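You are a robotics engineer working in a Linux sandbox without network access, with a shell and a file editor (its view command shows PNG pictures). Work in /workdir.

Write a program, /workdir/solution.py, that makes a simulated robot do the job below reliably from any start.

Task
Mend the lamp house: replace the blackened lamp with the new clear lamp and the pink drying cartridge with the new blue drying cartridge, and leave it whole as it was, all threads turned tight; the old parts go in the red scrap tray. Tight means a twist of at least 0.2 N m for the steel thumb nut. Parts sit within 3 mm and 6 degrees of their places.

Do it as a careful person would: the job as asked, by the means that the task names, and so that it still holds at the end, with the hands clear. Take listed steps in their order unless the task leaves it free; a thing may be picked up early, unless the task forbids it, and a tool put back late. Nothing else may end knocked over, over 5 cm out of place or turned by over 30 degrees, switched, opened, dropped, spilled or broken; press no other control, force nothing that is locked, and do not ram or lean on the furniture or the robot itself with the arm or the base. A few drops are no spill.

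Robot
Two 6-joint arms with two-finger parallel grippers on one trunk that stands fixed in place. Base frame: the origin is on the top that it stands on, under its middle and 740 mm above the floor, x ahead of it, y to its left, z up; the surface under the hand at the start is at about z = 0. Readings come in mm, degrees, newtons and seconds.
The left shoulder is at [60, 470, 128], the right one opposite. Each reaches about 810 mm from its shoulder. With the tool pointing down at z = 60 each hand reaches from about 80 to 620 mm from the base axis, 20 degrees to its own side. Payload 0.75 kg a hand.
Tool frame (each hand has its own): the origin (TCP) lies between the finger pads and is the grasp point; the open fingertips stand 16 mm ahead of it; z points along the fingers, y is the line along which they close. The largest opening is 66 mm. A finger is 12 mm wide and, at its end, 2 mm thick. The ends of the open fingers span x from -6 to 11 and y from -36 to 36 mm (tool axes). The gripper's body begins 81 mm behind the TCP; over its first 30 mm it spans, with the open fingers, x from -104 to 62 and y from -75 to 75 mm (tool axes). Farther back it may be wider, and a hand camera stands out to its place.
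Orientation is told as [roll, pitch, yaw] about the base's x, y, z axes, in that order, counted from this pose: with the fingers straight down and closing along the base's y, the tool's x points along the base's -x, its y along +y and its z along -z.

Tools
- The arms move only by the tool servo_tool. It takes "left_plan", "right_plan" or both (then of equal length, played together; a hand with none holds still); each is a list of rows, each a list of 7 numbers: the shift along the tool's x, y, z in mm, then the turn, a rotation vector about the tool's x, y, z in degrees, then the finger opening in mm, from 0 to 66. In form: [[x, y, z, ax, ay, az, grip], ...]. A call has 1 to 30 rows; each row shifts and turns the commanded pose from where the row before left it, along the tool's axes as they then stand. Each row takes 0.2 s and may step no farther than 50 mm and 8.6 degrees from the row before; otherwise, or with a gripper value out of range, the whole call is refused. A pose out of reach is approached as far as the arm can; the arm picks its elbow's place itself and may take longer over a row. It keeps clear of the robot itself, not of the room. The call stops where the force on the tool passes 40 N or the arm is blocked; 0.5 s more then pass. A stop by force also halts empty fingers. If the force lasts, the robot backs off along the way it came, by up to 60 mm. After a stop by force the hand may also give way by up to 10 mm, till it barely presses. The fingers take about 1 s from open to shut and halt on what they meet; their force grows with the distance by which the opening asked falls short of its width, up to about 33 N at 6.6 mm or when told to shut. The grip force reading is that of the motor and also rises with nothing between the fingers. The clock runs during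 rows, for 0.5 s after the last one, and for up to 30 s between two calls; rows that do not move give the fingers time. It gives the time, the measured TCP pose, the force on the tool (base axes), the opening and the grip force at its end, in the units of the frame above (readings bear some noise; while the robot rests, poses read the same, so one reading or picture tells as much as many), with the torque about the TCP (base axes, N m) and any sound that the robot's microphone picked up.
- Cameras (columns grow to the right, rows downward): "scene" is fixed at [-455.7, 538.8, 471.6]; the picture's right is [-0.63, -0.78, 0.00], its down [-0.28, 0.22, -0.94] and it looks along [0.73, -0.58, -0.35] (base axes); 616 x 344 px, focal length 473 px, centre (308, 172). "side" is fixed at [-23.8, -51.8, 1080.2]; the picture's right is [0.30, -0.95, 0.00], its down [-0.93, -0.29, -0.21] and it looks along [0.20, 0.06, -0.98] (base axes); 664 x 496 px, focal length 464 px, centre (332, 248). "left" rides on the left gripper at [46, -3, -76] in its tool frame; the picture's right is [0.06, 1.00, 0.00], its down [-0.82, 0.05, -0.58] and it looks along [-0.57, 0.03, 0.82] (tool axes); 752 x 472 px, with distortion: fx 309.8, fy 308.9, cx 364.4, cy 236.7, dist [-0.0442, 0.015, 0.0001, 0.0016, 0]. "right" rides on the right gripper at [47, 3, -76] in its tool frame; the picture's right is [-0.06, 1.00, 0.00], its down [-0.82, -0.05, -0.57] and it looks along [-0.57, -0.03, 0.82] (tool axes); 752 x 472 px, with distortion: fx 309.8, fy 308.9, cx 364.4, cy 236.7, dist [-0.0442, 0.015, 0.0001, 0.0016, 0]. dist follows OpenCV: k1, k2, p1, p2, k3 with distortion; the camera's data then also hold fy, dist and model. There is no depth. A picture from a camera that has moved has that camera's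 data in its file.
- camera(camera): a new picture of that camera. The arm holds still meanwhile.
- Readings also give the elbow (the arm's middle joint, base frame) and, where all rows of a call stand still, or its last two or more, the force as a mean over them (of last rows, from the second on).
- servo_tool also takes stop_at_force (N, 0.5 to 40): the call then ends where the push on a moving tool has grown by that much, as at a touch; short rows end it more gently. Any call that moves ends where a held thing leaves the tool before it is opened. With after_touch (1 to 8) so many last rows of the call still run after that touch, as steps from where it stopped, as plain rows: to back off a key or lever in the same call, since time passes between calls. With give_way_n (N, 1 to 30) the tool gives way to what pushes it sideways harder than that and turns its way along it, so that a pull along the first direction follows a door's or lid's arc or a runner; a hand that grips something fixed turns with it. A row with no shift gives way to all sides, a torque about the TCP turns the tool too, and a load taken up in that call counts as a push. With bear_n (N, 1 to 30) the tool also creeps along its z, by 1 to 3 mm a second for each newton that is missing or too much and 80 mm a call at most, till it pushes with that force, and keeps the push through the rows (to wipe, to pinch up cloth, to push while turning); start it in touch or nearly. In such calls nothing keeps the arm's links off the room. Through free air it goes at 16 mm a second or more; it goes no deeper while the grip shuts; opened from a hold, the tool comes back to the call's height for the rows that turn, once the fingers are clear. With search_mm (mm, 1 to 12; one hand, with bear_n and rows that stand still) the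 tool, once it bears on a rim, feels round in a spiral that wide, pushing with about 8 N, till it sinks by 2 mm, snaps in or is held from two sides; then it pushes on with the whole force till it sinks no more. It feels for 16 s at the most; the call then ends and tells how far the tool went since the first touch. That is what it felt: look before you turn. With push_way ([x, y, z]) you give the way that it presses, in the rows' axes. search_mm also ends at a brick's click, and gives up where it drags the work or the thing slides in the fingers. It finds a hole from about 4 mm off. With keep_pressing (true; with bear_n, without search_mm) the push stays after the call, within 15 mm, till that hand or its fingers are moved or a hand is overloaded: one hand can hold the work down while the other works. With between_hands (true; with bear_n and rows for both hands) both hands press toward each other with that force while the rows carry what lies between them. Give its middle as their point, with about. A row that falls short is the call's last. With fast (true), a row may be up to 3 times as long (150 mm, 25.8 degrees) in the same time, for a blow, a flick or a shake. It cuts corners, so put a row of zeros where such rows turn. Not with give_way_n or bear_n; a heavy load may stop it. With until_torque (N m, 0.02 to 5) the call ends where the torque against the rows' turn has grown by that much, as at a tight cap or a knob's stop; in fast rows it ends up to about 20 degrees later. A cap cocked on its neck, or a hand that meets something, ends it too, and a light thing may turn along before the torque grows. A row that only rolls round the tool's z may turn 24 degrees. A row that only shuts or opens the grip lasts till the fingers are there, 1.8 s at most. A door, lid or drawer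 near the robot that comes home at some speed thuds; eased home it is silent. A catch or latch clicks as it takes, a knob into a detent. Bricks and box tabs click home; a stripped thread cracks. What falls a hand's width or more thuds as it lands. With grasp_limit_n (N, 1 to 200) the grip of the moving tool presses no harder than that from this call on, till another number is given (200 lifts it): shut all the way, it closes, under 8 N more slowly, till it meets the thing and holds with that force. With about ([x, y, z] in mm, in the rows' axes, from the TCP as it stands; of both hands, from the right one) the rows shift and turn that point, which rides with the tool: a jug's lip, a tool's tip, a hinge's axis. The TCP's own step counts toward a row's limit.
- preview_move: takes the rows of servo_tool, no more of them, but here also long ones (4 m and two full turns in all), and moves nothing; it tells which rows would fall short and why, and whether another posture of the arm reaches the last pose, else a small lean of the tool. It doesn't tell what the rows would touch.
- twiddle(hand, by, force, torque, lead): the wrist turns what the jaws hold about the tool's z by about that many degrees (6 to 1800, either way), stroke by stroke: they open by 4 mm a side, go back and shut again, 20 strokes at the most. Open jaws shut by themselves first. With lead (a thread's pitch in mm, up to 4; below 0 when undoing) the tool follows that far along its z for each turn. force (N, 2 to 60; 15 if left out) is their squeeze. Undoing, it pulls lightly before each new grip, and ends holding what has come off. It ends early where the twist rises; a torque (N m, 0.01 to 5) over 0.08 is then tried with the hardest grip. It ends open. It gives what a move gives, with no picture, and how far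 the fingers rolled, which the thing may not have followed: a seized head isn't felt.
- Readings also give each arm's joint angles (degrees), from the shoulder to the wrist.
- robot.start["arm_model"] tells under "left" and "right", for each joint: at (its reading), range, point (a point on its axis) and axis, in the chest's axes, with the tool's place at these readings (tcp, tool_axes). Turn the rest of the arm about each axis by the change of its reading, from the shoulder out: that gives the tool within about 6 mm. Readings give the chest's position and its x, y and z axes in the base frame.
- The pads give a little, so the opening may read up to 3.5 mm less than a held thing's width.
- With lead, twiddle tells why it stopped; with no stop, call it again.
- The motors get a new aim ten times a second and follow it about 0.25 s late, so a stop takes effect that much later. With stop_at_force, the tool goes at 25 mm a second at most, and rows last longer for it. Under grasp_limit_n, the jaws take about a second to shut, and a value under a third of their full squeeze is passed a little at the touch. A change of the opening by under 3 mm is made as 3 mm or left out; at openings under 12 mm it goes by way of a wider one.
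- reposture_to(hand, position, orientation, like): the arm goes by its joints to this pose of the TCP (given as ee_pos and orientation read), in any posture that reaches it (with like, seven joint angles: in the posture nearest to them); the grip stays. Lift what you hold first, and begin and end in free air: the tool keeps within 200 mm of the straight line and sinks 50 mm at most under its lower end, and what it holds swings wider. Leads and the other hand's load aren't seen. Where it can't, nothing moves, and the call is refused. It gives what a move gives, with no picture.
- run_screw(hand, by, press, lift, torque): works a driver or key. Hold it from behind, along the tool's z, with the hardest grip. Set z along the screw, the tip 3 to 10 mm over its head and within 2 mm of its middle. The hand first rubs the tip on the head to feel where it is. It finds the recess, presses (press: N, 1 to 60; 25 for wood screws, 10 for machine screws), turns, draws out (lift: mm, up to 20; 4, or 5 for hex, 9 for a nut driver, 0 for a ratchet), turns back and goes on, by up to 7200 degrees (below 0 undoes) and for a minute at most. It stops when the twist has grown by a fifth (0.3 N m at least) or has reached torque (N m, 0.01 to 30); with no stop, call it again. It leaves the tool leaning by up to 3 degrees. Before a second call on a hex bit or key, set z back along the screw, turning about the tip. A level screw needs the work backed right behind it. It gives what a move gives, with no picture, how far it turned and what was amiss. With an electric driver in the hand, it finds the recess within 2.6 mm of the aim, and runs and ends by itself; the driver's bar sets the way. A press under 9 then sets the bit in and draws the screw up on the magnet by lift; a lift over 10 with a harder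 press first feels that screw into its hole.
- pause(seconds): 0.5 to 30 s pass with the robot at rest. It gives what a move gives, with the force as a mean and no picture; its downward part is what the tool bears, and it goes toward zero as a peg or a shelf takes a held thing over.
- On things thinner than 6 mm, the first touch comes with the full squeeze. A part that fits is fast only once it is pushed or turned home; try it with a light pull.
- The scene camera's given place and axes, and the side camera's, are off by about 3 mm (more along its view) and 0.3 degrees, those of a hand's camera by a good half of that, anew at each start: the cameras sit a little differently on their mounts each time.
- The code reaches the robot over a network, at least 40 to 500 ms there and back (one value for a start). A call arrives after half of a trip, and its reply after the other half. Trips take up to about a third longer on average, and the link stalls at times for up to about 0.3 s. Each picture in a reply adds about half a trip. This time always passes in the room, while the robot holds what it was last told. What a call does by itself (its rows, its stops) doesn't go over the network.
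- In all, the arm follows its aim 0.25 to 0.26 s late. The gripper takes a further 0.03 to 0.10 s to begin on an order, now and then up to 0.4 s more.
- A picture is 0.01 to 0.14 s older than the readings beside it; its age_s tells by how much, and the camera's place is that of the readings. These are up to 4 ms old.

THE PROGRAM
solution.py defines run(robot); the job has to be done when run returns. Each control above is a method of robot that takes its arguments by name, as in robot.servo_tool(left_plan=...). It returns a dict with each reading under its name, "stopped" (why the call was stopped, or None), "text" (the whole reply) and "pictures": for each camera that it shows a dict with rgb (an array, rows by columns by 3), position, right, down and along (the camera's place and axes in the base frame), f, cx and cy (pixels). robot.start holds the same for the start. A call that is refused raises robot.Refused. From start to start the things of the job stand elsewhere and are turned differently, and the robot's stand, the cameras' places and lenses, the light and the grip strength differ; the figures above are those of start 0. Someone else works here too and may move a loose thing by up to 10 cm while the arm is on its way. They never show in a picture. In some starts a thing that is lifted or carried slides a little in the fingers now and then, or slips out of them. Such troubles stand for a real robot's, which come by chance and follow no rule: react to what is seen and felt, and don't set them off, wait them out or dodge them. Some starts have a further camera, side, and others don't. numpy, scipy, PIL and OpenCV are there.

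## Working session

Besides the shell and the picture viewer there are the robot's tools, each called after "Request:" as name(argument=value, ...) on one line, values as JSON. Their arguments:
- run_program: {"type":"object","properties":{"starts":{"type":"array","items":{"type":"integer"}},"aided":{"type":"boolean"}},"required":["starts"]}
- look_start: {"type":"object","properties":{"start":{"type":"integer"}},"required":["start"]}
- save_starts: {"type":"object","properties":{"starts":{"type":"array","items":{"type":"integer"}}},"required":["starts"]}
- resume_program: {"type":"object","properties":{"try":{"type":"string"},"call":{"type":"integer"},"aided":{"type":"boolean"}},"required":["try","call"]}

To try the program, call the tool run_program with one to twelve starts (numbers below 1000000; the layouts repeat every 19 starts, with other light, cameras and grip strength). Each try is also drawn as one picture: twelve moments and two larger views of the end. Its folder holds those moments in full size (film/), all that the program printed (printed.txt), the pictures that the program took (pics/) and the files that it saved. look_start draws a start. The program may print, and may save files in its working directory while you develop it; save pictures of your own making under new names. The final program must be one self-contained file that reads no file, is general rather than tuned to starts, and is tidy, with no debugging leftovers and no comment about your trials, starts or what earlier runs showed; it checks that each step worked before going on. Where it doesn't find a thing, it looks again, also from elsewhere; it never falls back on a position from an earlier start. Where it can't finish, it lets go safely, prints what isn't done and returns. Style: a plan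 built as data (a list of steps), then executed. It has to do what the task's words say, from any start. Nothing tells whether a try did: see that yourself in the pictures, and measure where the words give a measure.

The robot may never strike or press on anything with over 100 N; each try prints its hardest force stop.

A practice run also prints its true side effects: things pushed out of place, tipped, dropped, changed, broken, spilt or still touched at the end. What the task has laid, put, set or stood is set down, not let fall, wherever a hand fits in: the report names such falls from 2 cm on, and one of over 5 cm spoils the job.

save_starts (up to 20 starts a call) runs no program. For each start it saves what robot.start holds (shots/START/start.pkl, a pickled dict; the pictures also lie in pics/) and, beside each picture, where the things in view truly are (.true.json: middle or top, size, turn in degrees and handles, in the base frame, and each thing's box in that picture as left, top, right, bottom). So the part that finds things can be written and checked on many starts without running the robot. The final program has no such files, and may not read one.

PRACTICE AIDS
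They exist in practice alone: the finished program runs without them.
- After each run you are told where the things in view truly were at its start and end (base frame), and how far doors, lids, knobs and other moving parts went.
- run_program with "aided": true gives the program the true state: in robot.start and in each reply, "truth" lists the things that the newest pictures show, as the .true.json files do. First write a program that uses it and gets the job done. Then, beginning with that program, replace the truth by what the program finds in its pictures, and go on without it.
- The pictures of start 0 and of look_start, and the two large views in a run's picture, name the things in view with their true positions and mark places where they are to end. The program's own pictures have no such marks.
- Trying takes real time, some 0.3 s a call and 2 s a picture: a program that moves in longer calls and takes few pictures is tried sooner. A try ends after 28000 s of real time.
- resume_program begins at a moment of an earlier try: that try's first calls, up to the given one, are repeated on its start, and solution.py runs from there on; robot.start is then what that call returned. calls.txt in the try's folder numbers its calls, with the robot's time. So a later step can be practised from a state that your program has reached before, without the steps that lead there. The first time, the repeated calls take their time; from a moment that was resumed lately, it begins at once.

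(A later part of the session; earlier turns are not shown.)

```bash
cd /workdir && cat src/f_eyes.py
```

```text
# ------------------------------------------------------------------ finding the things and calibrating the arms

class Eyes:
    """Keeps the room's model true to the pictures."""

    ERRORS = np.array([1.5, 1.5, 1.5, 3, 3, 3, 0.4, 0.4])

    def __init__(self, robot, room):
        self.robot, self.room = robot, room
        self.cameras = [name for name in robot.start["pictures"] if name not in ("left", "right")]
        self.sightings, self.priors = [], {}

    def fixed_views(self):
        return [View(self.robot.camera(camera=name)["pictures"][name]) for name in self.cameras]

    def travel(self, arm, goal):
        """Send the other arm home and take this one to a pose."""
        for mover, T in [(other, other.home) for other in self.room.arms if other is not arm] + [(arm, goal)]:
            if gap(mover.T, T)[0] > (1 if mover is arm else 50) or (mover is arm and gap(mover.T, T)[1] > 1):
                path = self.room.route(mover, T)
                for stretch in (path[:-3], path[-3:]) if mover is arm and len(path) > 5 else (path,):
                    mover.follow(stretch, 32)

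    def wake(self):
        """Raise the hands over all that stands on the table, and let the cameras find their fingers."""
        for arm in self.room.arms:
            arm.grip = 66.0
            way = arm.home[:3, 3] - arm.T[:3, 3]
            raised = np.array([shifted(arm.T, Z * max(way[2], 1) + share * way * (1, 1, 0))
                               for share in np.linspace(0, 1, 21)])
            arm.go(raised[np.argmax(arm.reach(raised)[3] > 3)], 30)
            inward = -np.sign(arm.home[1, 3])
            for yaw in (0, 40, 80):
                arm.go(pose(arm.home[:3, 3], turn(Z * yaw * inward) @ DOWN), 30)
                if arm.find_fingers():
                    break

    def sight(self, arm, view, landmark, reach):
        """Note where a hand's picture shows a landmark, whatever the arm's readings say."""
        self.room.prepare([view], landmark)
        view.blockers = [] if reach > 30 else view.blockers
        fit = seek_shape(view, self.room.whole(landmark), landmark.T, (15, 15, 15, 4, 4, 4), reach)
        log("sight", arm.side, landmark.name, fit, landmark.T)
        if fit.share < 0.55 or fit.count < 50 or gap(fit.T, landmark.T)[1] > 14:
            return False
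        weight = np.linalg.cholesky(np.linalg.inv(2 * fit.doubt + np.diag(np.square([0.5] * 3 + [0.15] * 3)))).T
        self.sightings.append((arm, arm.q, landmark, inv(arm.T) @ fit.T, weight))
        self.priors.setdefault(landmark, (flat(*landmark.resting()[1]), np.array([40, 40, 6])))
        return True

    def calibrate(self):
        """Fit the errors of the joints and the places of the landmarks to all sightings."""
        arms, marks = self.room.arms, list(self.priors)

        def unpack(x):
            return (dict(zip(arms, x[:16].reshape(2, 8) * self.ERRORS)),
                    {mark: self.priors[mark][0] @ flat(*(self.priors[mark][1] * own))
                     for mark, own in zip(marks, x[16:].reshape(-1, 3))})

        def misses(x):
            errors, places = unpack(x)
            rows = [x]
            for arm, q, mark, seen, weight in self.sightings:
                off = inv(arm.kin.forward(arm.kin.bent(q, errors[arm])) @ seen) @ places[mark]
                miss = weight @ np.r_[off[:3, 3], turn_of(off[:3, :3])]
                rows.append(miss / (1 + miss @ miss / 40) ** 0.25)
            return np.concatenate(rows)

        errors, places = unpack(least_squares(misses, np.zeros(16 + 3 * len(marks)), max_nfev=30).x)
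        for arm in arms:
            arm.errors = errors[arm]
        for mark in marks:
            mark.put(places[mark])
        log("errors", errors[arms[0]], errors[arms[1]])

    def overview(self):
        """Pictures from high above with both hands, placed by what they show of the tray and the house."""
        room, shots = self.room, []
        for arm in room.arms:
            mirror = np.array([1, np.sign(arm.home[1, 3]), 1])
            poses = np.array([pose((x, y, 335) * mirror, turn(Z * yaw) @ turn(Y * tilt) @ DOWN) for x, y, yaw, tilt in
                              product(range(-90, 451, 60), range(100, 401, 60), range(0, 360, 30), (-25, -10, 5))])
            _, reach, free = room.clearance(arm, poses, 66)
            poses = poses[(reach > 8) & (free > 28)]
            lenses = poses @ arm.mount
            for target in np.array([(170, 60, 0), (400, 100, 0), (130, 230, 0), (-60, 110, 0)]) * mirror:
                sights = np.einsum("nij,ni->nj", lenses[:, :3, :3], target - lenses[:, :3, 3])
                misses = np.linalg.norm(unit(sights) - unit((0, -0.25, 1)), axis=1)
                self.travel(arm, poses[np.argmin(misses + np.linalg.norm(sights, axis=1) / 400)])
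                shots.append((arm, arm.q, self.orient(arm)))
        for arm, q, view in shots:
            view.T = arm.kin.forward(arm.kin.bent(q, arm.errors)) @ arm.mount
        return [view for _, _, view in shots]

    def orient(self, arm):
        """Take a picture with a hand that is barely calibrated, and learn from the landmarks in it."""
        room, view = self.room, arm.look()
        for mark in (room.tray, room.house):
            if mark in self.priors:
                seen = self.sight(arm, view, mark, 30 if any(sighting[0] is arm for sighting in self.sightings) else 70)
            else:
                seen = (room.search(mark, [view]) and view.shows(view.project(carry(mark.T, mark.hull))).mean() > 0.75
                        and self.sight(arm, view, mark, 12))
            if seen:
                self.calibrate()
                view.T = arm.T @ arm.mount
            elif mark not in self.priors:
                mark.put(None)
        return view

    def survey(self):
        """Find the six things that stand on the table; a fixed camera that looks down on them anchors the landmarks."""
        room, fixed = self.room, self.fixed_views()
        self.sightings, self.priors = [], {}
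        self.calibrate()
        for thing in room.things[:6]:
            thing.put(None)
        views = fixed + self.overview()
        for thing in room.things[:6]:
            if thing not in self.priors:
                room.find(thing, views)
        for thing in (room.house, room.tray):
            if not thing.known:
                raise Hitch(f"the {thing.name} is not to be seen")
        for mark in (room.tray, room.house, room.holder):
            before = mark.place
            if mark.known and any(view.T[2, 2] < -0.6 for view in fixed) and room.search(mark, fixed, mark.middle, 30):
                if gap(mark.T, before)[1] < 6:
                    self.priors[mark] = (flat(*mark.resting()[1]), np.array([4, 4, 1]))
                mark.put(before)

    def tune(self, arm):
        """Look at the nearest landmarks from the postures that tell most about the arm's errors."""
        room = self.room
        marks = sorted((m for m in (room.house, room.holder, room.tray) if m.known),
                       key=lambda m: np.linalg.norm(m.middle - arm.kin.shoulder)
                       - 150 * (m is room.house) + 60 * (m is room.tray))
        choices = []
        for mark in marks[:2]:
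            for T, q in zip(*room.vantages(arm, mark.T[:3, 3] + Z * 0.6 * mark.high[2], 135)):
                back = inv(mark.T)
                offs = [back @ arm.kin.forward(arm.kin.bent(q, 0.1 * e)) @ inv(T) @ mark.T
                        for e in np.diag(self.ERRORS)]
                slopes = np.array([np.r_[off[:3, 3], 2 * turn_of(off[:3, :3])] for off in offs]) * 10
                choices.append((mark, T, q, slopes @ slopes.T))
        known, seen = np.eye(8), 0
        for _ in range(9):
            if seen == 5 or not choices:
                break
            gains = [np.linalg.slogdet(known + gain)[1] - np.abs(q - arm.posture).max() / 250
                     + 6 * (seen == 0) * (mark is marks[0]) + 30 * (seen == 0) * -T[2, 2]
                     for mark, T, q, gain in choices]
            mark, T, _, gain = choices.pop(int(np.argmax(gains)))
            self.travel(arm, T)
            view = arm.look()
            if self.sight(arm, view, mark, (60, 35, 22)[min(seen, 2)]):
                self.calibrate()
                known, seen = known + gain, seen + 1
        if seen < 3:
            raise Hitch(f"the {arm.side} hand does not see its landmarks")

    def refresh(self):
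        """Check with the fixed cameras that the larger things are still where they were."""
        room, views = self.room, self.fixed_views()
        for thing in room.things:
            if thing.host is None and thing.known and not thing.perched and not isinstance(thing, Part):
                evidence = room.evidence(thing, views)
                if evidence.max() < 0.2 and evidence.min() < -0.15:
                    log("moved", thing.name, evidence)
                    room.search(thing, views, thing.middle, 140, thing.resting()[0])

    def look_at(self, target, distance):
        """A picture of a place, from as straight above as the nearest hand gets; None if no hand gets there."""
        room = self.room
        for arm in sorted(room.arms, key=lambda a: np.linalg.norm(a.kin.shoulder - target)):
            poses, postures = room.vantages(arm, target, distance)
            if len(poses) and room.hood.host is not arm:
                arm.grip = arm.grip if room.carried_by(arm) else 66.0
                self.travel(arm, poses[np.argmin(np.abs(postures - arm.posture).max(1) + 500 * poses[:, 2, 2])])
                return arm, arm.look()
        return None, None

    def hunt(self, thing):
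        """Find a thing that is not where it was: with the fixed cameras, then with the hands from many places."""
        room, views = self.room, self.fixed_views()
        near, before = thing.place[:3, 3] * (1, 1, 0), (thing.local, thing.floor, thing.perched)
        targets = [np.array([x, y, 0.0]) for x, y in product((-120, 110, 300, 480), (-260, -90, 90, 260))]
        targets = [near] + sorted(targets, key=lambda p: np.linalg.norm(p - near))
        if room.search(thing, views, near, 250):
            targets.insert(int(np.linalg.norm(thing.middle - near) > 130), thing.middle * (1, 1, 0))
        thing.local, thing.floor, thing.perched = before
        for rank, target in enumerate(targets):
            _, view = self.look_at(target, 190)
            if view and room.refind(thing, view, target, 240, thing.fallen and rank < 5):
                return
        if not thing.known:
            raise Hitch(f"the {thing.name} is not to be seen")

    def check(self, arm, thing, reach=14, view=None, **options):
        """Measure a thing's pose with the hand's camera. If it has moved or gone, the step starts over."""
        view = view or arm.look()
        before = thing.T
        if not (self.room.refit(thing, view, reach, **options) or self.room.refind(thing, view, thing.middle, 140)):
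            thing.doubted = not isinstance(thing, Part)
            if not thing.doubted:
                thing.lose()
            raise Hitch(f"the {thing.name} is not where it was")
        far, angle = gap(before, thing.T)
        if far > 22 or angle > 22:
            raise Hitch(f"the {thing.name} has moved")
        return view

    def in_hand(self, arm, part):
        """Measure how a part sits between the fingers."""
        if arm.width < part.grasp.width - 7:
            raise Hitch(f"the {part.name} has slipped out")
        view = arm.look()
        sigma = np.abs(np.array([(3.5, 0.4, 3.5), (0.6, 3.5, 0.6)]) @ part.local[:3, :3]).ravel()

        def slid(ways):
            return [arm.T @ pose((x, 0, 12 + z), turn(Y * angle)) @ pose(-12 * Z) @ part.local for x, z, angle in ways]

        fit = best_fit(view, part.shape, part.T, sigma, slid(
            [(0, 0, 0), (0, 5, 0), (0, 10, 0), (4, 3, 0), (-4, 3, 0), (0, 0, 8), (0, 0, -8)]))
        log("in hand", part.name, fit, part.T)
        if fit.share < (0.75 if part is self.room.hood else 0.43):
            fits = [fit, seek_shape(view, part.shape, part.T, 3 * sigma, 45)]
            fits += [best_fit(view, part.shape, T, sigma, [T]) for T in slid(product([0], (0, 5), range(-90, 91, 12)))]
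            fit = max(fits, key=lambda f: f.share * (f.count > 25) - 0.1 * (f is not fits[0]))
            log("in hand again", part.name, fit, part.T)
        if fit.share > 0.43:
            part.put(inv(arm.T) @ fit.T, arm)
        return view
```

```bash
cd /workdir && sed -n 1,290p src/g_job.py
```

```text
# ------------------------------------------------------------------ the job

class Mender:
    TRIES = 8

    def __init__(self, robot):
        self.arms = [Arm(robot, side) for side in ("left", "right")]
        self.room = Room(self.arms)
        self.eyes = Eyes(robot, self.room)
        self.hand, self.origin, self.last, self.bumped, self.clicks = None, None, None, False, 0

    def steps(self):
        room, eyes = self.room, self.eyes
        nuts = list(zip(room.nuts, NUT_SEATS))
        return [("raise the hands", eyes.wake),
                ("find the things", eyes.survey),
                *[(f"calibrate the {arm.side} arm", eyes.tune, arm) for arm in self.arms],
                ("bring the lamp house within reach", self.fetch_house),
                *[("take off a thumb nut", self.set_aside, nut) for nut, _ in nuts],
                ("take off the hood", self.set_aside, room.hood),
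                ("tell the lamp from the cartridge", self.inspect),
                ("put the blackened lamp in the tray", self.scrap, room.old_lamp),
                ("fit the clear lamp", self.fit, room.new_lamp, LAMP_SEAT),
                ("put the pink cartridge in the tray", self.scrap, room.old_cartridge),
                ("fit the blue cartridge", self.fit, room.new_cartridge, CARTRIDGE_SEAT),
                ("put on the hood", self.fit, room.hood, HOOD_SEAT),
                *[("put on and tighten a thumb nut", self.fit, nut, seat) for nut, seat in nuts],
                ("put the lamp house back", self.return_house),
                ("take the hands clear", self.clear)]

    # ---- steps

    def fetch_house(self):
        """Choose the hand for the nuts, and slide the lamp house the least way that lets it reach both from above."""
        room, house = self.room, self.room.house
        arm = self.hand = min(self.arms, key=lambda a: np.linalg.norm(a.kin.shoulder - house.middle)
                              - 0.2 * np.linalg.norm(a.kin.shoulder - room.tray.middle))
        if self.origin is None:
            self.origin = self.last = house.T

        def in_reach(shift, spare):
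            tops = [carry(house.T @ seat, Z * 64) + shift for seat in NUT_SEATS]
            return arm.reach([arm.spun(pose(top + spare * unit((top - arm.kin.shoulder) * (1, 1, 0)), DOWN), 0)
                              for top in tops])[3].min() > 0

        for _ in range(3):
            if in_reach(0, 0):
                return
            shifts = sorted(product(range(-120, 121, 12), range(-120, 121, 12), [0]), key=np.linalg.norm)
            shift = next((s for s in shifts if in_reach(s, 16) and room.distance(
                carry(house.T, house.hull) + np.linspace(0.3, 1, 4)[:, None, None] * s, [house]).min() > 8), None)
            if shift is None:
                break
            self.slide_house(shifted(house.T, shift))
        raise Hitch("the thumb nuts are out of reach")

    def return_house(self):
        """Undo the way that the hands have moved the lamp house, if it is worth it."""
        house = self.room.house
        for allowed in ((28, 12), (32, 20), (38, 25)):
            self.track()
            if np.less(gap(house.T, self.origin), allowed).all():
                return
            self.slide_house(self.origin)
        raise Hitch("the lamp house is not back in its place")

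    def set_aside(self, part):
        room = self.room
        side = np.sign(self.hand.home[1, 3])
        needed = (room.new_lamp, 12), (room.new_cartridge, 12), (room.house, 6)

        def costs(spots):
            crowding = sum(np.clip(1 - np.linalg.norm(spots - thing.middle, axis=1) / 260, 0, 1) * weight
                           for thing, weight in needed if thing.known)
            reach = np.linalg.norm(spots - self.hand.kin.shoulder, axis=1)
            return (np.linalg.norm(spots - room.house.middle, axis=1) / 60 + crowding
                    + np.clip((reach - 480) / 20, 0, 9) + np.clip((270 - reach) / 20, 0, 9)
                    + np.clip((160 - side * spots[:, 1]) / 60, 0, 5))

        kept = [site.T[:3, 3] for site in room.table_sites(room.hood, costs, 1)[:1] if part is not room.hood]
        self.bring(part, lambda: room.table_sites(
            part, lambda spots: costs(spots) + sum(9 * (np.linalg.norm(spots - p, axis=1) < 130) for p in kept), 60),
            lambda: part.host is None and not part.perched and part.T[2, 2] > 0.9
            and room.distance(carry(part.T, part.hull), [part]).min() > 10)

    def inspect(self):
        """The closed house looks the same from both ends; the open one tells which end is which."""
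        room, arm, house = self.room, self.hand, self.room.house
        poses, postures = room.vantages(arm, house.T[:3, 3] + Z * 45, 125)
        self.eyes.travel(arm, poses[np.argmin(np.abs(postures - arm.posture).max(1) + 1000 * poses[:, 2, 2])])
        view = arm.look()
        room.prepare([view], house)
        fits = [seek_shape(view, room.whole(house), T, (5, 5, 2, 0.7, 0.7, 3), 14, True)
                for T in (house.T, house.T @ HALF_TURN)]
        tops = [view.project(carry(fit.T @ CARTRIDGE_SEAT, Z * 48)) for fit in fits]
        pink = [view.classes["pink"][row, col] for col, row in np.round(tops).astype(int)]
        scores = [fit.share + 0.2 * p for fit, p in zip(fits, pink)]
        log("inspect", *fits, pink)
        if max(scores) < 0.5 or abs(scores[0] - scores[1]) < 0.08:
            raise Hitch("the inside of the lamp house is not clear to see")
        house.put(fits[int(np.argmax(scores))].T)
        if scores[1] > scores[0]:
            room.hood.put(room.hood.T @ HALF_TURN)
            self.origin, self.last = self.origin @ HALF_TURN, self.last @ HALF_TURN

    def scrap(self, part):
        self.bring(part, lambda: self.room.tray_sites(part), lambda: part.floor > 0)

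    def fit(self, part, seat):
        self.bring(part, lambda: [self.room.house_site(part, seat)], lambda: part.host is self.room.house)
        if part in self.room.nuts:
            self.tighten(part)
        elif part is not self.room.hood:
            self.press_home(part)

    def clear(self):
        self.eyes.travel(self.arms[0], self.arms[0].home)

    # ---- sliding the lamp house

    def track(self):
        """When someone else has moved the lamp house, the place where it belongs moves with it."""
        now = self.room.house.T
        if max(gap(self.last, now)) > 22 and not self.bumped:
            self.origin = now @ inv(self.last) @ self.origin
        self.last, self.bumped = now, False

    def slide_house(self, goal):
        """Drag the lamp house by its handle. It yields only lengthwise, so it goes sideways or round in tacks."""
        room, arm, house = self.room, self.hand, self.room.house
        costs = [room.access(arm, house, grasp, [Site(house.T), Site(goal)])[0].sum() for grasp in house.grasps]
        if np.isinf(min(costs)):
            raise Hitch("the handle of the lamp house is out of reach")
        grasp = house.grasp = house.grasps[int(np.argmin(costs))]
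        arm.grip = grasp.opening
        self.approach(arm, house, lambda: house.T @ grasp.T, room.BACK_OFF)
        self.close_in(arm, house, lambda: house.T @ grasp.T)
        self.grip(arm, house)
        held = inv(arm.T) @ house.T
        along, across, _ = carry(inv(house.T), goal[:3, 3])
        detour = abs(across) + 2 * gap(house.T, goal)[1]
        pairs = int(detour / 20) + 1
        tack = max(detour - abs(along) / 2, 0) / pairs * np.sign(along)
        stops = [between(house.T, goal, t) @ pose(X * tack * (i % 2))
                 for i, t in enumerate(np.linspace(0, 1, 2 * pairs + 1))]
        for before, stop in zip(stops, stops[1:]):
            arm.push(stop @ inv(held), 8 * unit(stop[:3, 3] - before[:3, 3]) + 4 * Z, held[:3, 3], 3)
            log("slid", stop[:3, 3], (arm.T @ held)[:3, 3], arm)
        arm.push(arm.T, 0 * Z)
        house.put(arm.T @ held)
        house.put(flat(*house.resting()[1]))
        self.let_go(arm, grasp.opening)
        try:
            self.eyes.check(arm, house, 30)
        finally:
            self.last = house.T

    # ---- carrying

    def bring(self, part, goals, arrived):
        """Carry a part to one of the goals, with regrasps on the table where they are needed."""
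        room, eyes = self.room, self.eyes
        for _ in range(6):
            if not part.known or not (part.host or part.grasp):
                eyes.hunt(part)
            if arrived():
                return
            eyes.refresh()
            held = (part.host, part.grasp) if isinstance(part.host, Arm) else None
            sites = goals()
            for room.slack in (0.0, 1.0, 2.0):
                hop = room.plan(part, sites, self.hand, held) if sites else None
                if hop:
                    break
            else:
                thing = room.house if held or part.host else part
                arm, view = eyes.look_at(thing.middle, 150)
                if view:
                    room.refit_round(thing, eyes.check(arm, thing, 30, view))
                raise Hitch(f"there is no way to carry the {part.name} there")
            room.troubles.append((part, hop.arm, hop.grasp))
            if held:
                eyes.in_hand(hop.arm, part)
            else:
                self.pick(hop.arm, part, hop.grasp, hop.start)
            self.place(hop.arm, part, hop.site, self.target(hop, part))
            room.troubles.pop()
        raise Hitch(f"the {part.name} does not get there")

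    def pick(self, arm, part, grasp, tool):
        room, eyes = self.room, self.eyes
        seated = part.host is room.house
        screwed = seated and part in room.nuts
        watched = room.house if seated else part
        hold = inv(part.T) @ (self.over_nut(part.T, self.sweep(part.T)[1]) if screwed else tool)
        lift = room.own_site(part).lift
        arm.grip, part.grasp = grasp.opening, grasp
        self.approach(arm, part, lambda: part.T @ hold, 40 if part in room.nuts else room.BACK_OFF)
        if screwed:
            held = self.unscrew(part)
        else:
            self.close_in(arm, watched, lambda: part.T @ hold)
            held = self.grip(arm, part)
        start = pose(np.r_[arm.T[:2, 3], (part.T @ hold)[2, 3]], arm.T[:3, :3])
        seat, part.floor = part.local, 0.0
        part.put(held, arm)
        if seated and not part.stands and not self.pull(arm, part):
            arm.push(arm.T, 0 * Z)
            part.put(seat, room.house)
            self.let_go(arm, grasp.opening)
            raise Hitch(f"the {part.name} does not come out")
        arm.go(shifted(start, Z * lift), 12)
        eyes.in_hand(arm, part)

    def approach(self, arm, part, goal, back):
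        """Come up to a part along the fingers, with two looks on the way."""
        watched = part.host or part
        self.eyes.travel(arm, goal() @ pose(-back * Z))
        self.room.refit_round(watched, self.eyes.check(arm, watched, 26))
        _, room, free = self.room.clearance(arm, [goal() @ pose(-Z * d) for d in (0, 12, 24)], arm.grip, without=[part])
        log("approach", room.min(), free.min())
        if room.min() < -3 or free.min() < -2.5:
            raise Hitch(f"there is no room to take the {part.name} this way")
        for distance, within in ((back, 3), (12 + back / 2, 3), (24, 1.5)):
            arm.settle(goal() @ pose(-distance * Z), within, height=within + 2.5, tries=3)
        self.eyes.check(arm, watched)

    def close_in(self, arm, watched, goal, within=1.2, point=(0, 0, 0)):
        """Go to a pose that depends on a thing's place, and look again until the two agree."""
        doubt = (2.5, 2.5, 1.5, 0.7, 0.7, 2)
        self.track()
        for _ in range(3):
            arm.settle(goal(), 0.7 * within, point, 1.2, pace=8)
            if self.room.carried_by(arm):
                self.room.refit(watched, arm.look(), 8, doubt, count=60)
            else:
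                self.eyes.check(arm, watched, 10, doubt=doubt, share=0.32 if isinstance(watched, Part) else 0.45)
            miss = carry(goal(), point) - carry(arm.T, point)
            log("miss", miss)
            if np.hypot(*miss[:2]) < within and abs(miss[2]) < 2:
                break

    def work(self, arm, end, forces, point, done=lambda: False, step=3.2):
        """Move straight up or down toward a pose, with the next force whenever the hand gets no further."""
        way, forces = Z * np.sign(end[2, 3] - arm.T[2, 3]), list(forces)

        def left():
            return (carry(end, point) - carry(arm.T, point)) @ way

        while forces and left() > 1 and not done():
            before = left()
            arm.push(shifted(end, -way * max(before - step, 0)), way * forces[0], point)
            log("work", forces[0], left(), arm)
            if arm.stopped:
                break
            if before - left() < 1.1:
                forces.pop(0)
        return left()

    def pull(self, arm, part):
        """Draw a part out of its socket. A tight one is twisted to and fro, as a hard pull would lift the house."""
        start, foot, point = arm.T, part.T[:3, 3], part.local[:3, 3]
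        self.work(arm, shifted(start, Z * 15), (5, 9), point)
        for stroke in range(18):
            if part.T[2, 3] - foot[2] > 13:
                arm.go(shifted(start, Z * 30), 5, free=False)
            rise = part.T[2, 3] - foot[2]
            if rise > 20 or arm.stopped:
                break
            for angle in (8, 4, 0):
                twisted = pose(foot + Z * (rise + 2), turn(Z * angle * (-1) ** stroke)) @ pose(-foot) @ start
                if arm.gets_to(twisted):
                    break
            arm.push(twisted, Z * (9 + 3 * (stroke // 3)), point, 2)
            log("twist", stroke, part.T[:3, 3] - foot, arm)
        return part.T[2, 3] - foot[2] > 20

    def grip(self, arm, part):
        """Shut the fingers on a part, and tell the pose that it takes between them."""
        grasp = part.grasp
        seen, meant, height = inv(arm.T) @ part.T, inv(grasp.T), carry(grasp.T, Z * 10)[2]
        arm.jaws(0)
        log("grip", part.name, arm.width)
        if not grasp.width - 4.5 < arm.width < grasp.width + 4:
            self.let_go(arm, grasp.opening)
            if part.host and seek_shape(arm.look(), part.shape, part.T, (3, 3, 3, 1, 1, 1), 14).share < 0.4:
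                part.lose()
            raise Hitch(f"the fingers missed the {part.name}")
```

```bash
cd /workdir && sed -n 291,570p src/g_job.py
```

```text
        axis = unit(seen[:3, 2] * (1, 0, 1) + meant[:3, 2] * Y)
        return pose(carry(seen, Z * height) * (1, 0, 1) - axis * height, swing(meant[:3, 2], axis) @ meant[:3, :3])

    def let_go(self, arm, opening, back=Room.BACK_OFF):
        """Open the fingers and draw them back; a small lift comes first, so that their tips do not drag."""
        arm.jaws(opening)
        clear = shifted(arm.T, 3 * Z)
        arm.go(clear, 5, free=False)
        arm.go(clear @ pose((0, 0, -back)), 10)

    def target(self, hop, part):
        """The pose in which a part is to be set down. If it has turned further between the fingers than the hand
        can make up for, it is set down as it hangs, and not on the lamp house."""
        arm, grasp, site = hop.arm, hop.grasp, hop.site
        meant, hanging = hop.end @ inv(grasp.T), hop.end @ part.local
        tools = [shifted(meant, Z * height) @ inv(part.local) for height in (0, site.lift)]
        _, room, free = self.room.clearance(arm, tools, arm.width, without=[part])
        if angle_between(hanging[:3, 2], meant[:3, 2]) < 12 or min(*room, *free) > 0:
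            return meant
        log("askew", part.name, angle_between(hanging[:3, 2], meant[:3, 2]), room, free)
        if site.host:
            part.grasp = Grasp(grasp.T, grasp.width, grasp.opening - grasp.width, Grasp.AWKWARD)
            raise Hitch(f"the {part.name} has turned in the hand")
        return shifted(hanging, Z * max(site.floor - carry(hanging, part.corners)[:, 2].min(), 0))

    def place(self, arm, part, site, target):
        room, eyes = self.room, self.eyes
        support, local = site.support, site.local @ inv(site.T) @ target
        if site.host and part in room.nuts:
            seat = support.T @ site.local
            local = inv(support.T) @ self.over_nut(seat, self.sweep(seat)[0]) @ inv(part.grasp.T)

        def above(height):
            return shifted(support.T @ local if support else local, Z * height) @ inv(part.local)

        if site.host and part is room.hood:
            self.peek(arm, part, above(site.lift))
        eyes.travel(arm, above(site.lift))
        view = eyes.in_hand(arm, part)
        if support and part is not room.hood:
            eyes.check(arm, support, 24, view)
        if site.host:
            return self.mount(arm, part, site.local, above)
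        arm.settle(above(22), 2.0, part.local[:3, 3], 3, pace=10, tries=3)
        self.work(arm, above(0), (1.5, 3), part.local[:3, 3], step=6)
        height = arm.T[2, 3] - above(0)[2, 3]
        log("set down", part.name, height, arm)
        if height > 7:
            room.taken.append(part.middle)
            arm.go(above(site.lift), 12)
            raise Hitch(f"something is in the way of the {part.name}")
        part.put(part.T)
        part.floor = site.floor
        arm.jaws(0, 1.5)
        self.let_go(arm, part.grasp.opening, room.BACK_OFF if part not in room.nuts else 45)
        eyes.check(arm, part, 20)

    # ---- putting parts on the lamp house

    def peek(self, arm, part, over):
        """The hood in the hand hides what is below it, so look at the lamp house from beside it."""
        poses = np.array([over @ pose((0, way * 75, 0)) for way in (-1, 1)])
        _, room, free = self.room.clearance(arm, poses, arm.width, part)
        self.eyes.travel(arm, poses[np.argmax(np.minimum(room, free))])
        self.eyes.check(arm, self.room.house, 24, self.eyes.in_hand(arm, part))

    def mount(self, arm, part, seat, above):
        room, eyes = self.room, self.eyes
        depth, forces = {room.hood: (12, (2, 4)), room.new_lamp: (11, (3, 7)),
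                         room.new_cartridge: (13.7, (3, 8, 13, 18))}.get(part, (9, (2,)))
        point = carry(part.local, Z * (63 if part is room.hood else 0))
        if part is room.hood:
            arm.settle(above(depth + 3), 0.5, point, pace=8, tries=10)
        else:
            arm.settle(above(depth + 20), 1.5, point, 4, tries=3)
            eyes.check(arm, room.house, 10, eyes.in_hand(arm, part))
            self.close_in(arm, room.house, lambda: above(depth + 4), 0.8, point)
        log("mark", "mount")
        self.clicks = self.heard()
        left = self.work(arm, above(-3), forces, point) - 3
        if part in room.nuts:
            return self.start_thread(part, seat)
        if left > 4:
            arm.bear(-Z, 8, search_mm=5)
            sunk = "sank" in arm.text
            log("searched", arm.stopped)
            arm.relax()
            left = self.work(arm, pose(np.r_[arm.T[:2, 3], above(-3)[2, 3]], arm.T[:3, :3]), forces, point) - 3
            if left > depth - (2 if sunk else 5):
                arm.go(above(depth + 25), 8)
                raise Hitch(f"the {part.name} does not go in")
        arm.push(arm.T, 0 * Z)
        part.put(seat, room.house)
        self.let_go(arm, part.grasp.opening - 2)
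        eyes.check(arm, room.house)

    def heard(self):
        return sum(arm.clicks for arm in self.arms)

    def press_home(self, part):
        """Press a part into its socket with the shut fingertips: the lamp till it clicks, the cartridge to its stop."""
        room, eyes, arm, tip = self.room, self.eyes, self.hand, np.array([3.4, 0, 16.1])
        clicks = part is room.new_lamp
        if clicks and self.heard() > self.clicks:
            return
        arm.grip = 0.0
        grasp = Grasp(pose(Z * part.high[2], DOWN) @ pose(-tip), 0, 0)
        hold = inv(part.T) @ room.access(arm, part, grasp, [Site(part.T)])[1][0]

        def over(height):
            return shifted(part.T @ hold, Z * height)

        eyes.travel(arm, over(45))
        eyes.check(arm, room.house, 26)
        self.close_in(arm, room.house, lambda: over(12), 1.5, tip)
        left = self.work(arm, over(-8), (4, 11, 17, 23, 29, 35), tip,
                         lambda: self.heard() > self.clicks if clicks else arm.force[2] > 29) - 8
        arm.push(arm.T, 0 * Z)
        arm.go(over(45), 10)
        log("pressed", left, self.heard() - self.clicks)
        if left < -6:
            part.lose()
            raise Hitch(f"the {part.name} is not in its socket")
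        if left > 5.5 or (clicks and self.heard() == self.clicks):
            raise Hitch(f"the {part.name} is not home")

    # ---- the thumb nuts

    def over_nut(self, T, spin):
        """The tool's pose for a nut at T, with the last joint at the given angle."""
        grasp = self.room.nuts[0].grasps[0].T
        return self.hand.spun(T @ pose(Z * grasp[2, 3], DOWN), spin) @ pose(-X * grasp[0, 3])

    def sweep(self, T):
        """The widest range of the last joint through which the hand can turn a nut at T."""
        spins = np.arange(-165, 166, 15)
        poses = [self.over_nut(T, spin) for spin in spins]
        _, _, free = self.room.clearance(self.hand, poses, 34, without=[self.room.house])
        runs = [(a, b) for a, b in product(range(len(spins)), repeat=2) if a + 4 <= b and (free[a:b + 1] > 0).all()]
        if not runs:
            raise Hitch("there is no room to turn a thumb nut")
        return spins[list(max(runs, key=lambda run: run[1] - run[0]))]

    @staticmethod
    def against_creep(nut, home):
        """The strokes make the lamp house creep, so they lean back toward where the nut was."""
        way = (home - nut.middle) * (1, 1, 0)
        return unit(way) * min(1.5 * np.linalg.norm(way), 10)

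    def unscrew(self, nut):
        """Undo a nut stroke by stroke; in the later strokes a light pull lifts it as soon as it is free."""
        arm, house, home = self.hand, self.room.house, nut.middle
        low, high = self.sweep(nut.T)
        for _ in range(int(10 * 360 / (high - low))):
            self.close_in(arm, house, lambda: self.over_nut(nut.T, high), 1.3)
            held, before, lean = self.grip(arm, nut), arm.T[2, 3], self.against_creep(nut, home)
            if nut.local[2, 3] - NUT_SEATS[0][2, 3] < 3.5:
                turned = arm.roll(low - high, (high - low) / 360, lean=lean)
            else:
                turned = arm.roll(low - high, rest=7, lean=lean, bear_n=2, push_way=[0, 0, -1])
            log("stroke", turned, arm.T[2, 3] - before, arm)
            if arm.T[2, 3] - before < 6 and (arm.T[2, 3] - before > 1.6 or nut.local[2, 3] > 100.6):
                arm.bear(Z, 3, 10)
                log("tug", arm.T[2, 3] - before, arm)
            if arm.T[2, 3] - before > 4:
                return held
            nut.local = shifted(nut.local, Z * min(-turned / 360, 102 - nut.local[2, 3]))
            arm.jaws(nut.grasp.opening - 2)
            arm.roll(high - arm.q[5])
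        self.let_go(arm, nut.grasp.opening, 40)
        raise Hitch("a thumb nut does not come off")

    def start_thread(self, nut, seat):
        """Turn a nut onto its stud, and let go of it only when a light pull shows that the thread holds."""
        arm, house = self.hand, self.room.house
        start = arm.T
        if self.room.troubles.count((nut, arm, nut.grasp)) > 2:
            arm.bear(-Z, 3, search_mm=4)
            log("searched", arm.stopped)
        turned = arm.roll(self.sweep(house.T @ seat)[1] - arm.q[5], bear_n=3, until_torque=TIGHT)
        log("first stroke", turned, arm.T[2, 3] - start[2, 3], arm)
        cocked, before = bool(arm.stopped), arm.T[2, 3]
        if cocked:
            arm.roll(-turned - 10, rest=3, bear_n=2, push_way=[0, 0, -1])
        else:
            arm.bear(Z, 3, 10)
            if 1 < arm.T[2, 3] - before < 4:
                arm.bear(Z, 4, 10)
        log("tug", arm.T[2, 3] - before, arm)
        if cocked or arm.T[2, 3] - before > 3.5:
            arm.go(shifted(start, Z * 30), 6)
            raise Hitch("a thumb nut does not take the thread")
        nut.put(shifted(seat, Z * (6 - turned / 360)), house)

    def tighten(self, nut):
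        """Turn a nut down stroke by stroke till the twist stops it, and a short turn in a new grip stops too."""
        arm, house, turns, stops = self.hand, self.room.house, 102 - nut.local[2, 3], 0
        (low, high), home = self.sweep(nut.T), nut.middle
        if gap(arm.T, self.over_nut(nut.T, low))[0] > 12:
            arm.grip = nut.grasp.opening
            self.approach(arm, nut, lambda: self.over_nut(nut.T, low), 40)
        while stops < 2 and turns < 9:
            angle, pace = (32, 3) if stops else (high - low, 22 if turns + (high - low) / 360 < 5.6 else 10)
            first = np.clip(arm.q[5], low, high - angle)
            arm.jaws(nut.grasp.opening - 2)
            arm.roll(first - arm.q[5])
            self.close_in(arm, house, lambda: self.over_nut(nut.T, first), 1.3)
            self.grip(arm, nut)
            lean = self.against_creep(nut, home) * (pace > 10)
            turned = arm.roll(angle, -angle / 360, 2, pace, lean, until_torque=TIGHT)
            log("stroke", turned, turns, arm)
            turns, stops = turns + turned / 360, (stops + 1) * bool(arm.stopped)
            nut.put(pose(np.r_[nut.local[:2, 3], max(102 - turns, 96)]), house)
        self.let_go(arm, nut.grasp.opening, 40)
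        if turns < 5:
            self.pick(arm, nut, nut.grasp, None)
            raise Hitch("a thumb nut jams before it is down")
        if stops < 2:
            raise Hitch("a thumb nut does not get tight")

    # ---- running the plan

    def recover(self):
        """After a hitch: note what has slipped out of a hand, back away from what was hit, find what is in doubt."""
        for arm in self.arms:
            blocked = "force" in (arm.stopped or "") or "block" in (arm.stopped or "")
            for part in self.room.carried_by(arm):
                arm.jaws(0)
                if arm.width < part.grasp.width - 7:
                    part.lose()
            loaded = self.room.carried_by(arm)
            if not loaded and not arm.grip:
                arm.jaws(min(arm.width + 12, 66))
            self.bumped |= blocked
            if blocked or self.room.clearance(arm, [arm.T], arm.width, *loaded)[2][0] < -4:
                arm.push(shifted(arm.T, 25 * (Z if loaded else -arm.T[:3, 2])), 0 * Z, pace=6)
                arm.aim = arm.read
        for thing in self.room.things:
            if thing.doubted:
                thing.doubted = False
                self.eyes.hunt(thing)

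    def attempt(self, name, action, *arguments):
        for tried in range(self.TRIES):
            try:
                if tried:
                    self.recover()
                action(*arguments)
                return True
            except (Hitch, ValueError, cv2.error) as hitch:
                print(f"{name}: {hitch}")
                log("HITCH", hitch)
        return False

    def let_go_of_all(self):
        for arm in self.arms:
            for part in self.room.carried_by(arm):
                self.bring(part, lambda: self.room.table_sites(
                    part, lambda spots: np.linalg.norm(spots - part.middle, axis=1) / 100, 60),
                    lambda: part.host is None)
        self.clear()


def run(robot):
    mender = Mender(robot)
    steps = mender.steps()
    while steps and mender.attempt(*steps[0]):
        steps.pop(0)
    if steps:
        mender.attempt("let go safely", mender.let_go_of_all)
        print("Not done: " + "; ".join(name for name, *_ in steps) + ".")
    else:
        print("The lamp house is mended.")
```

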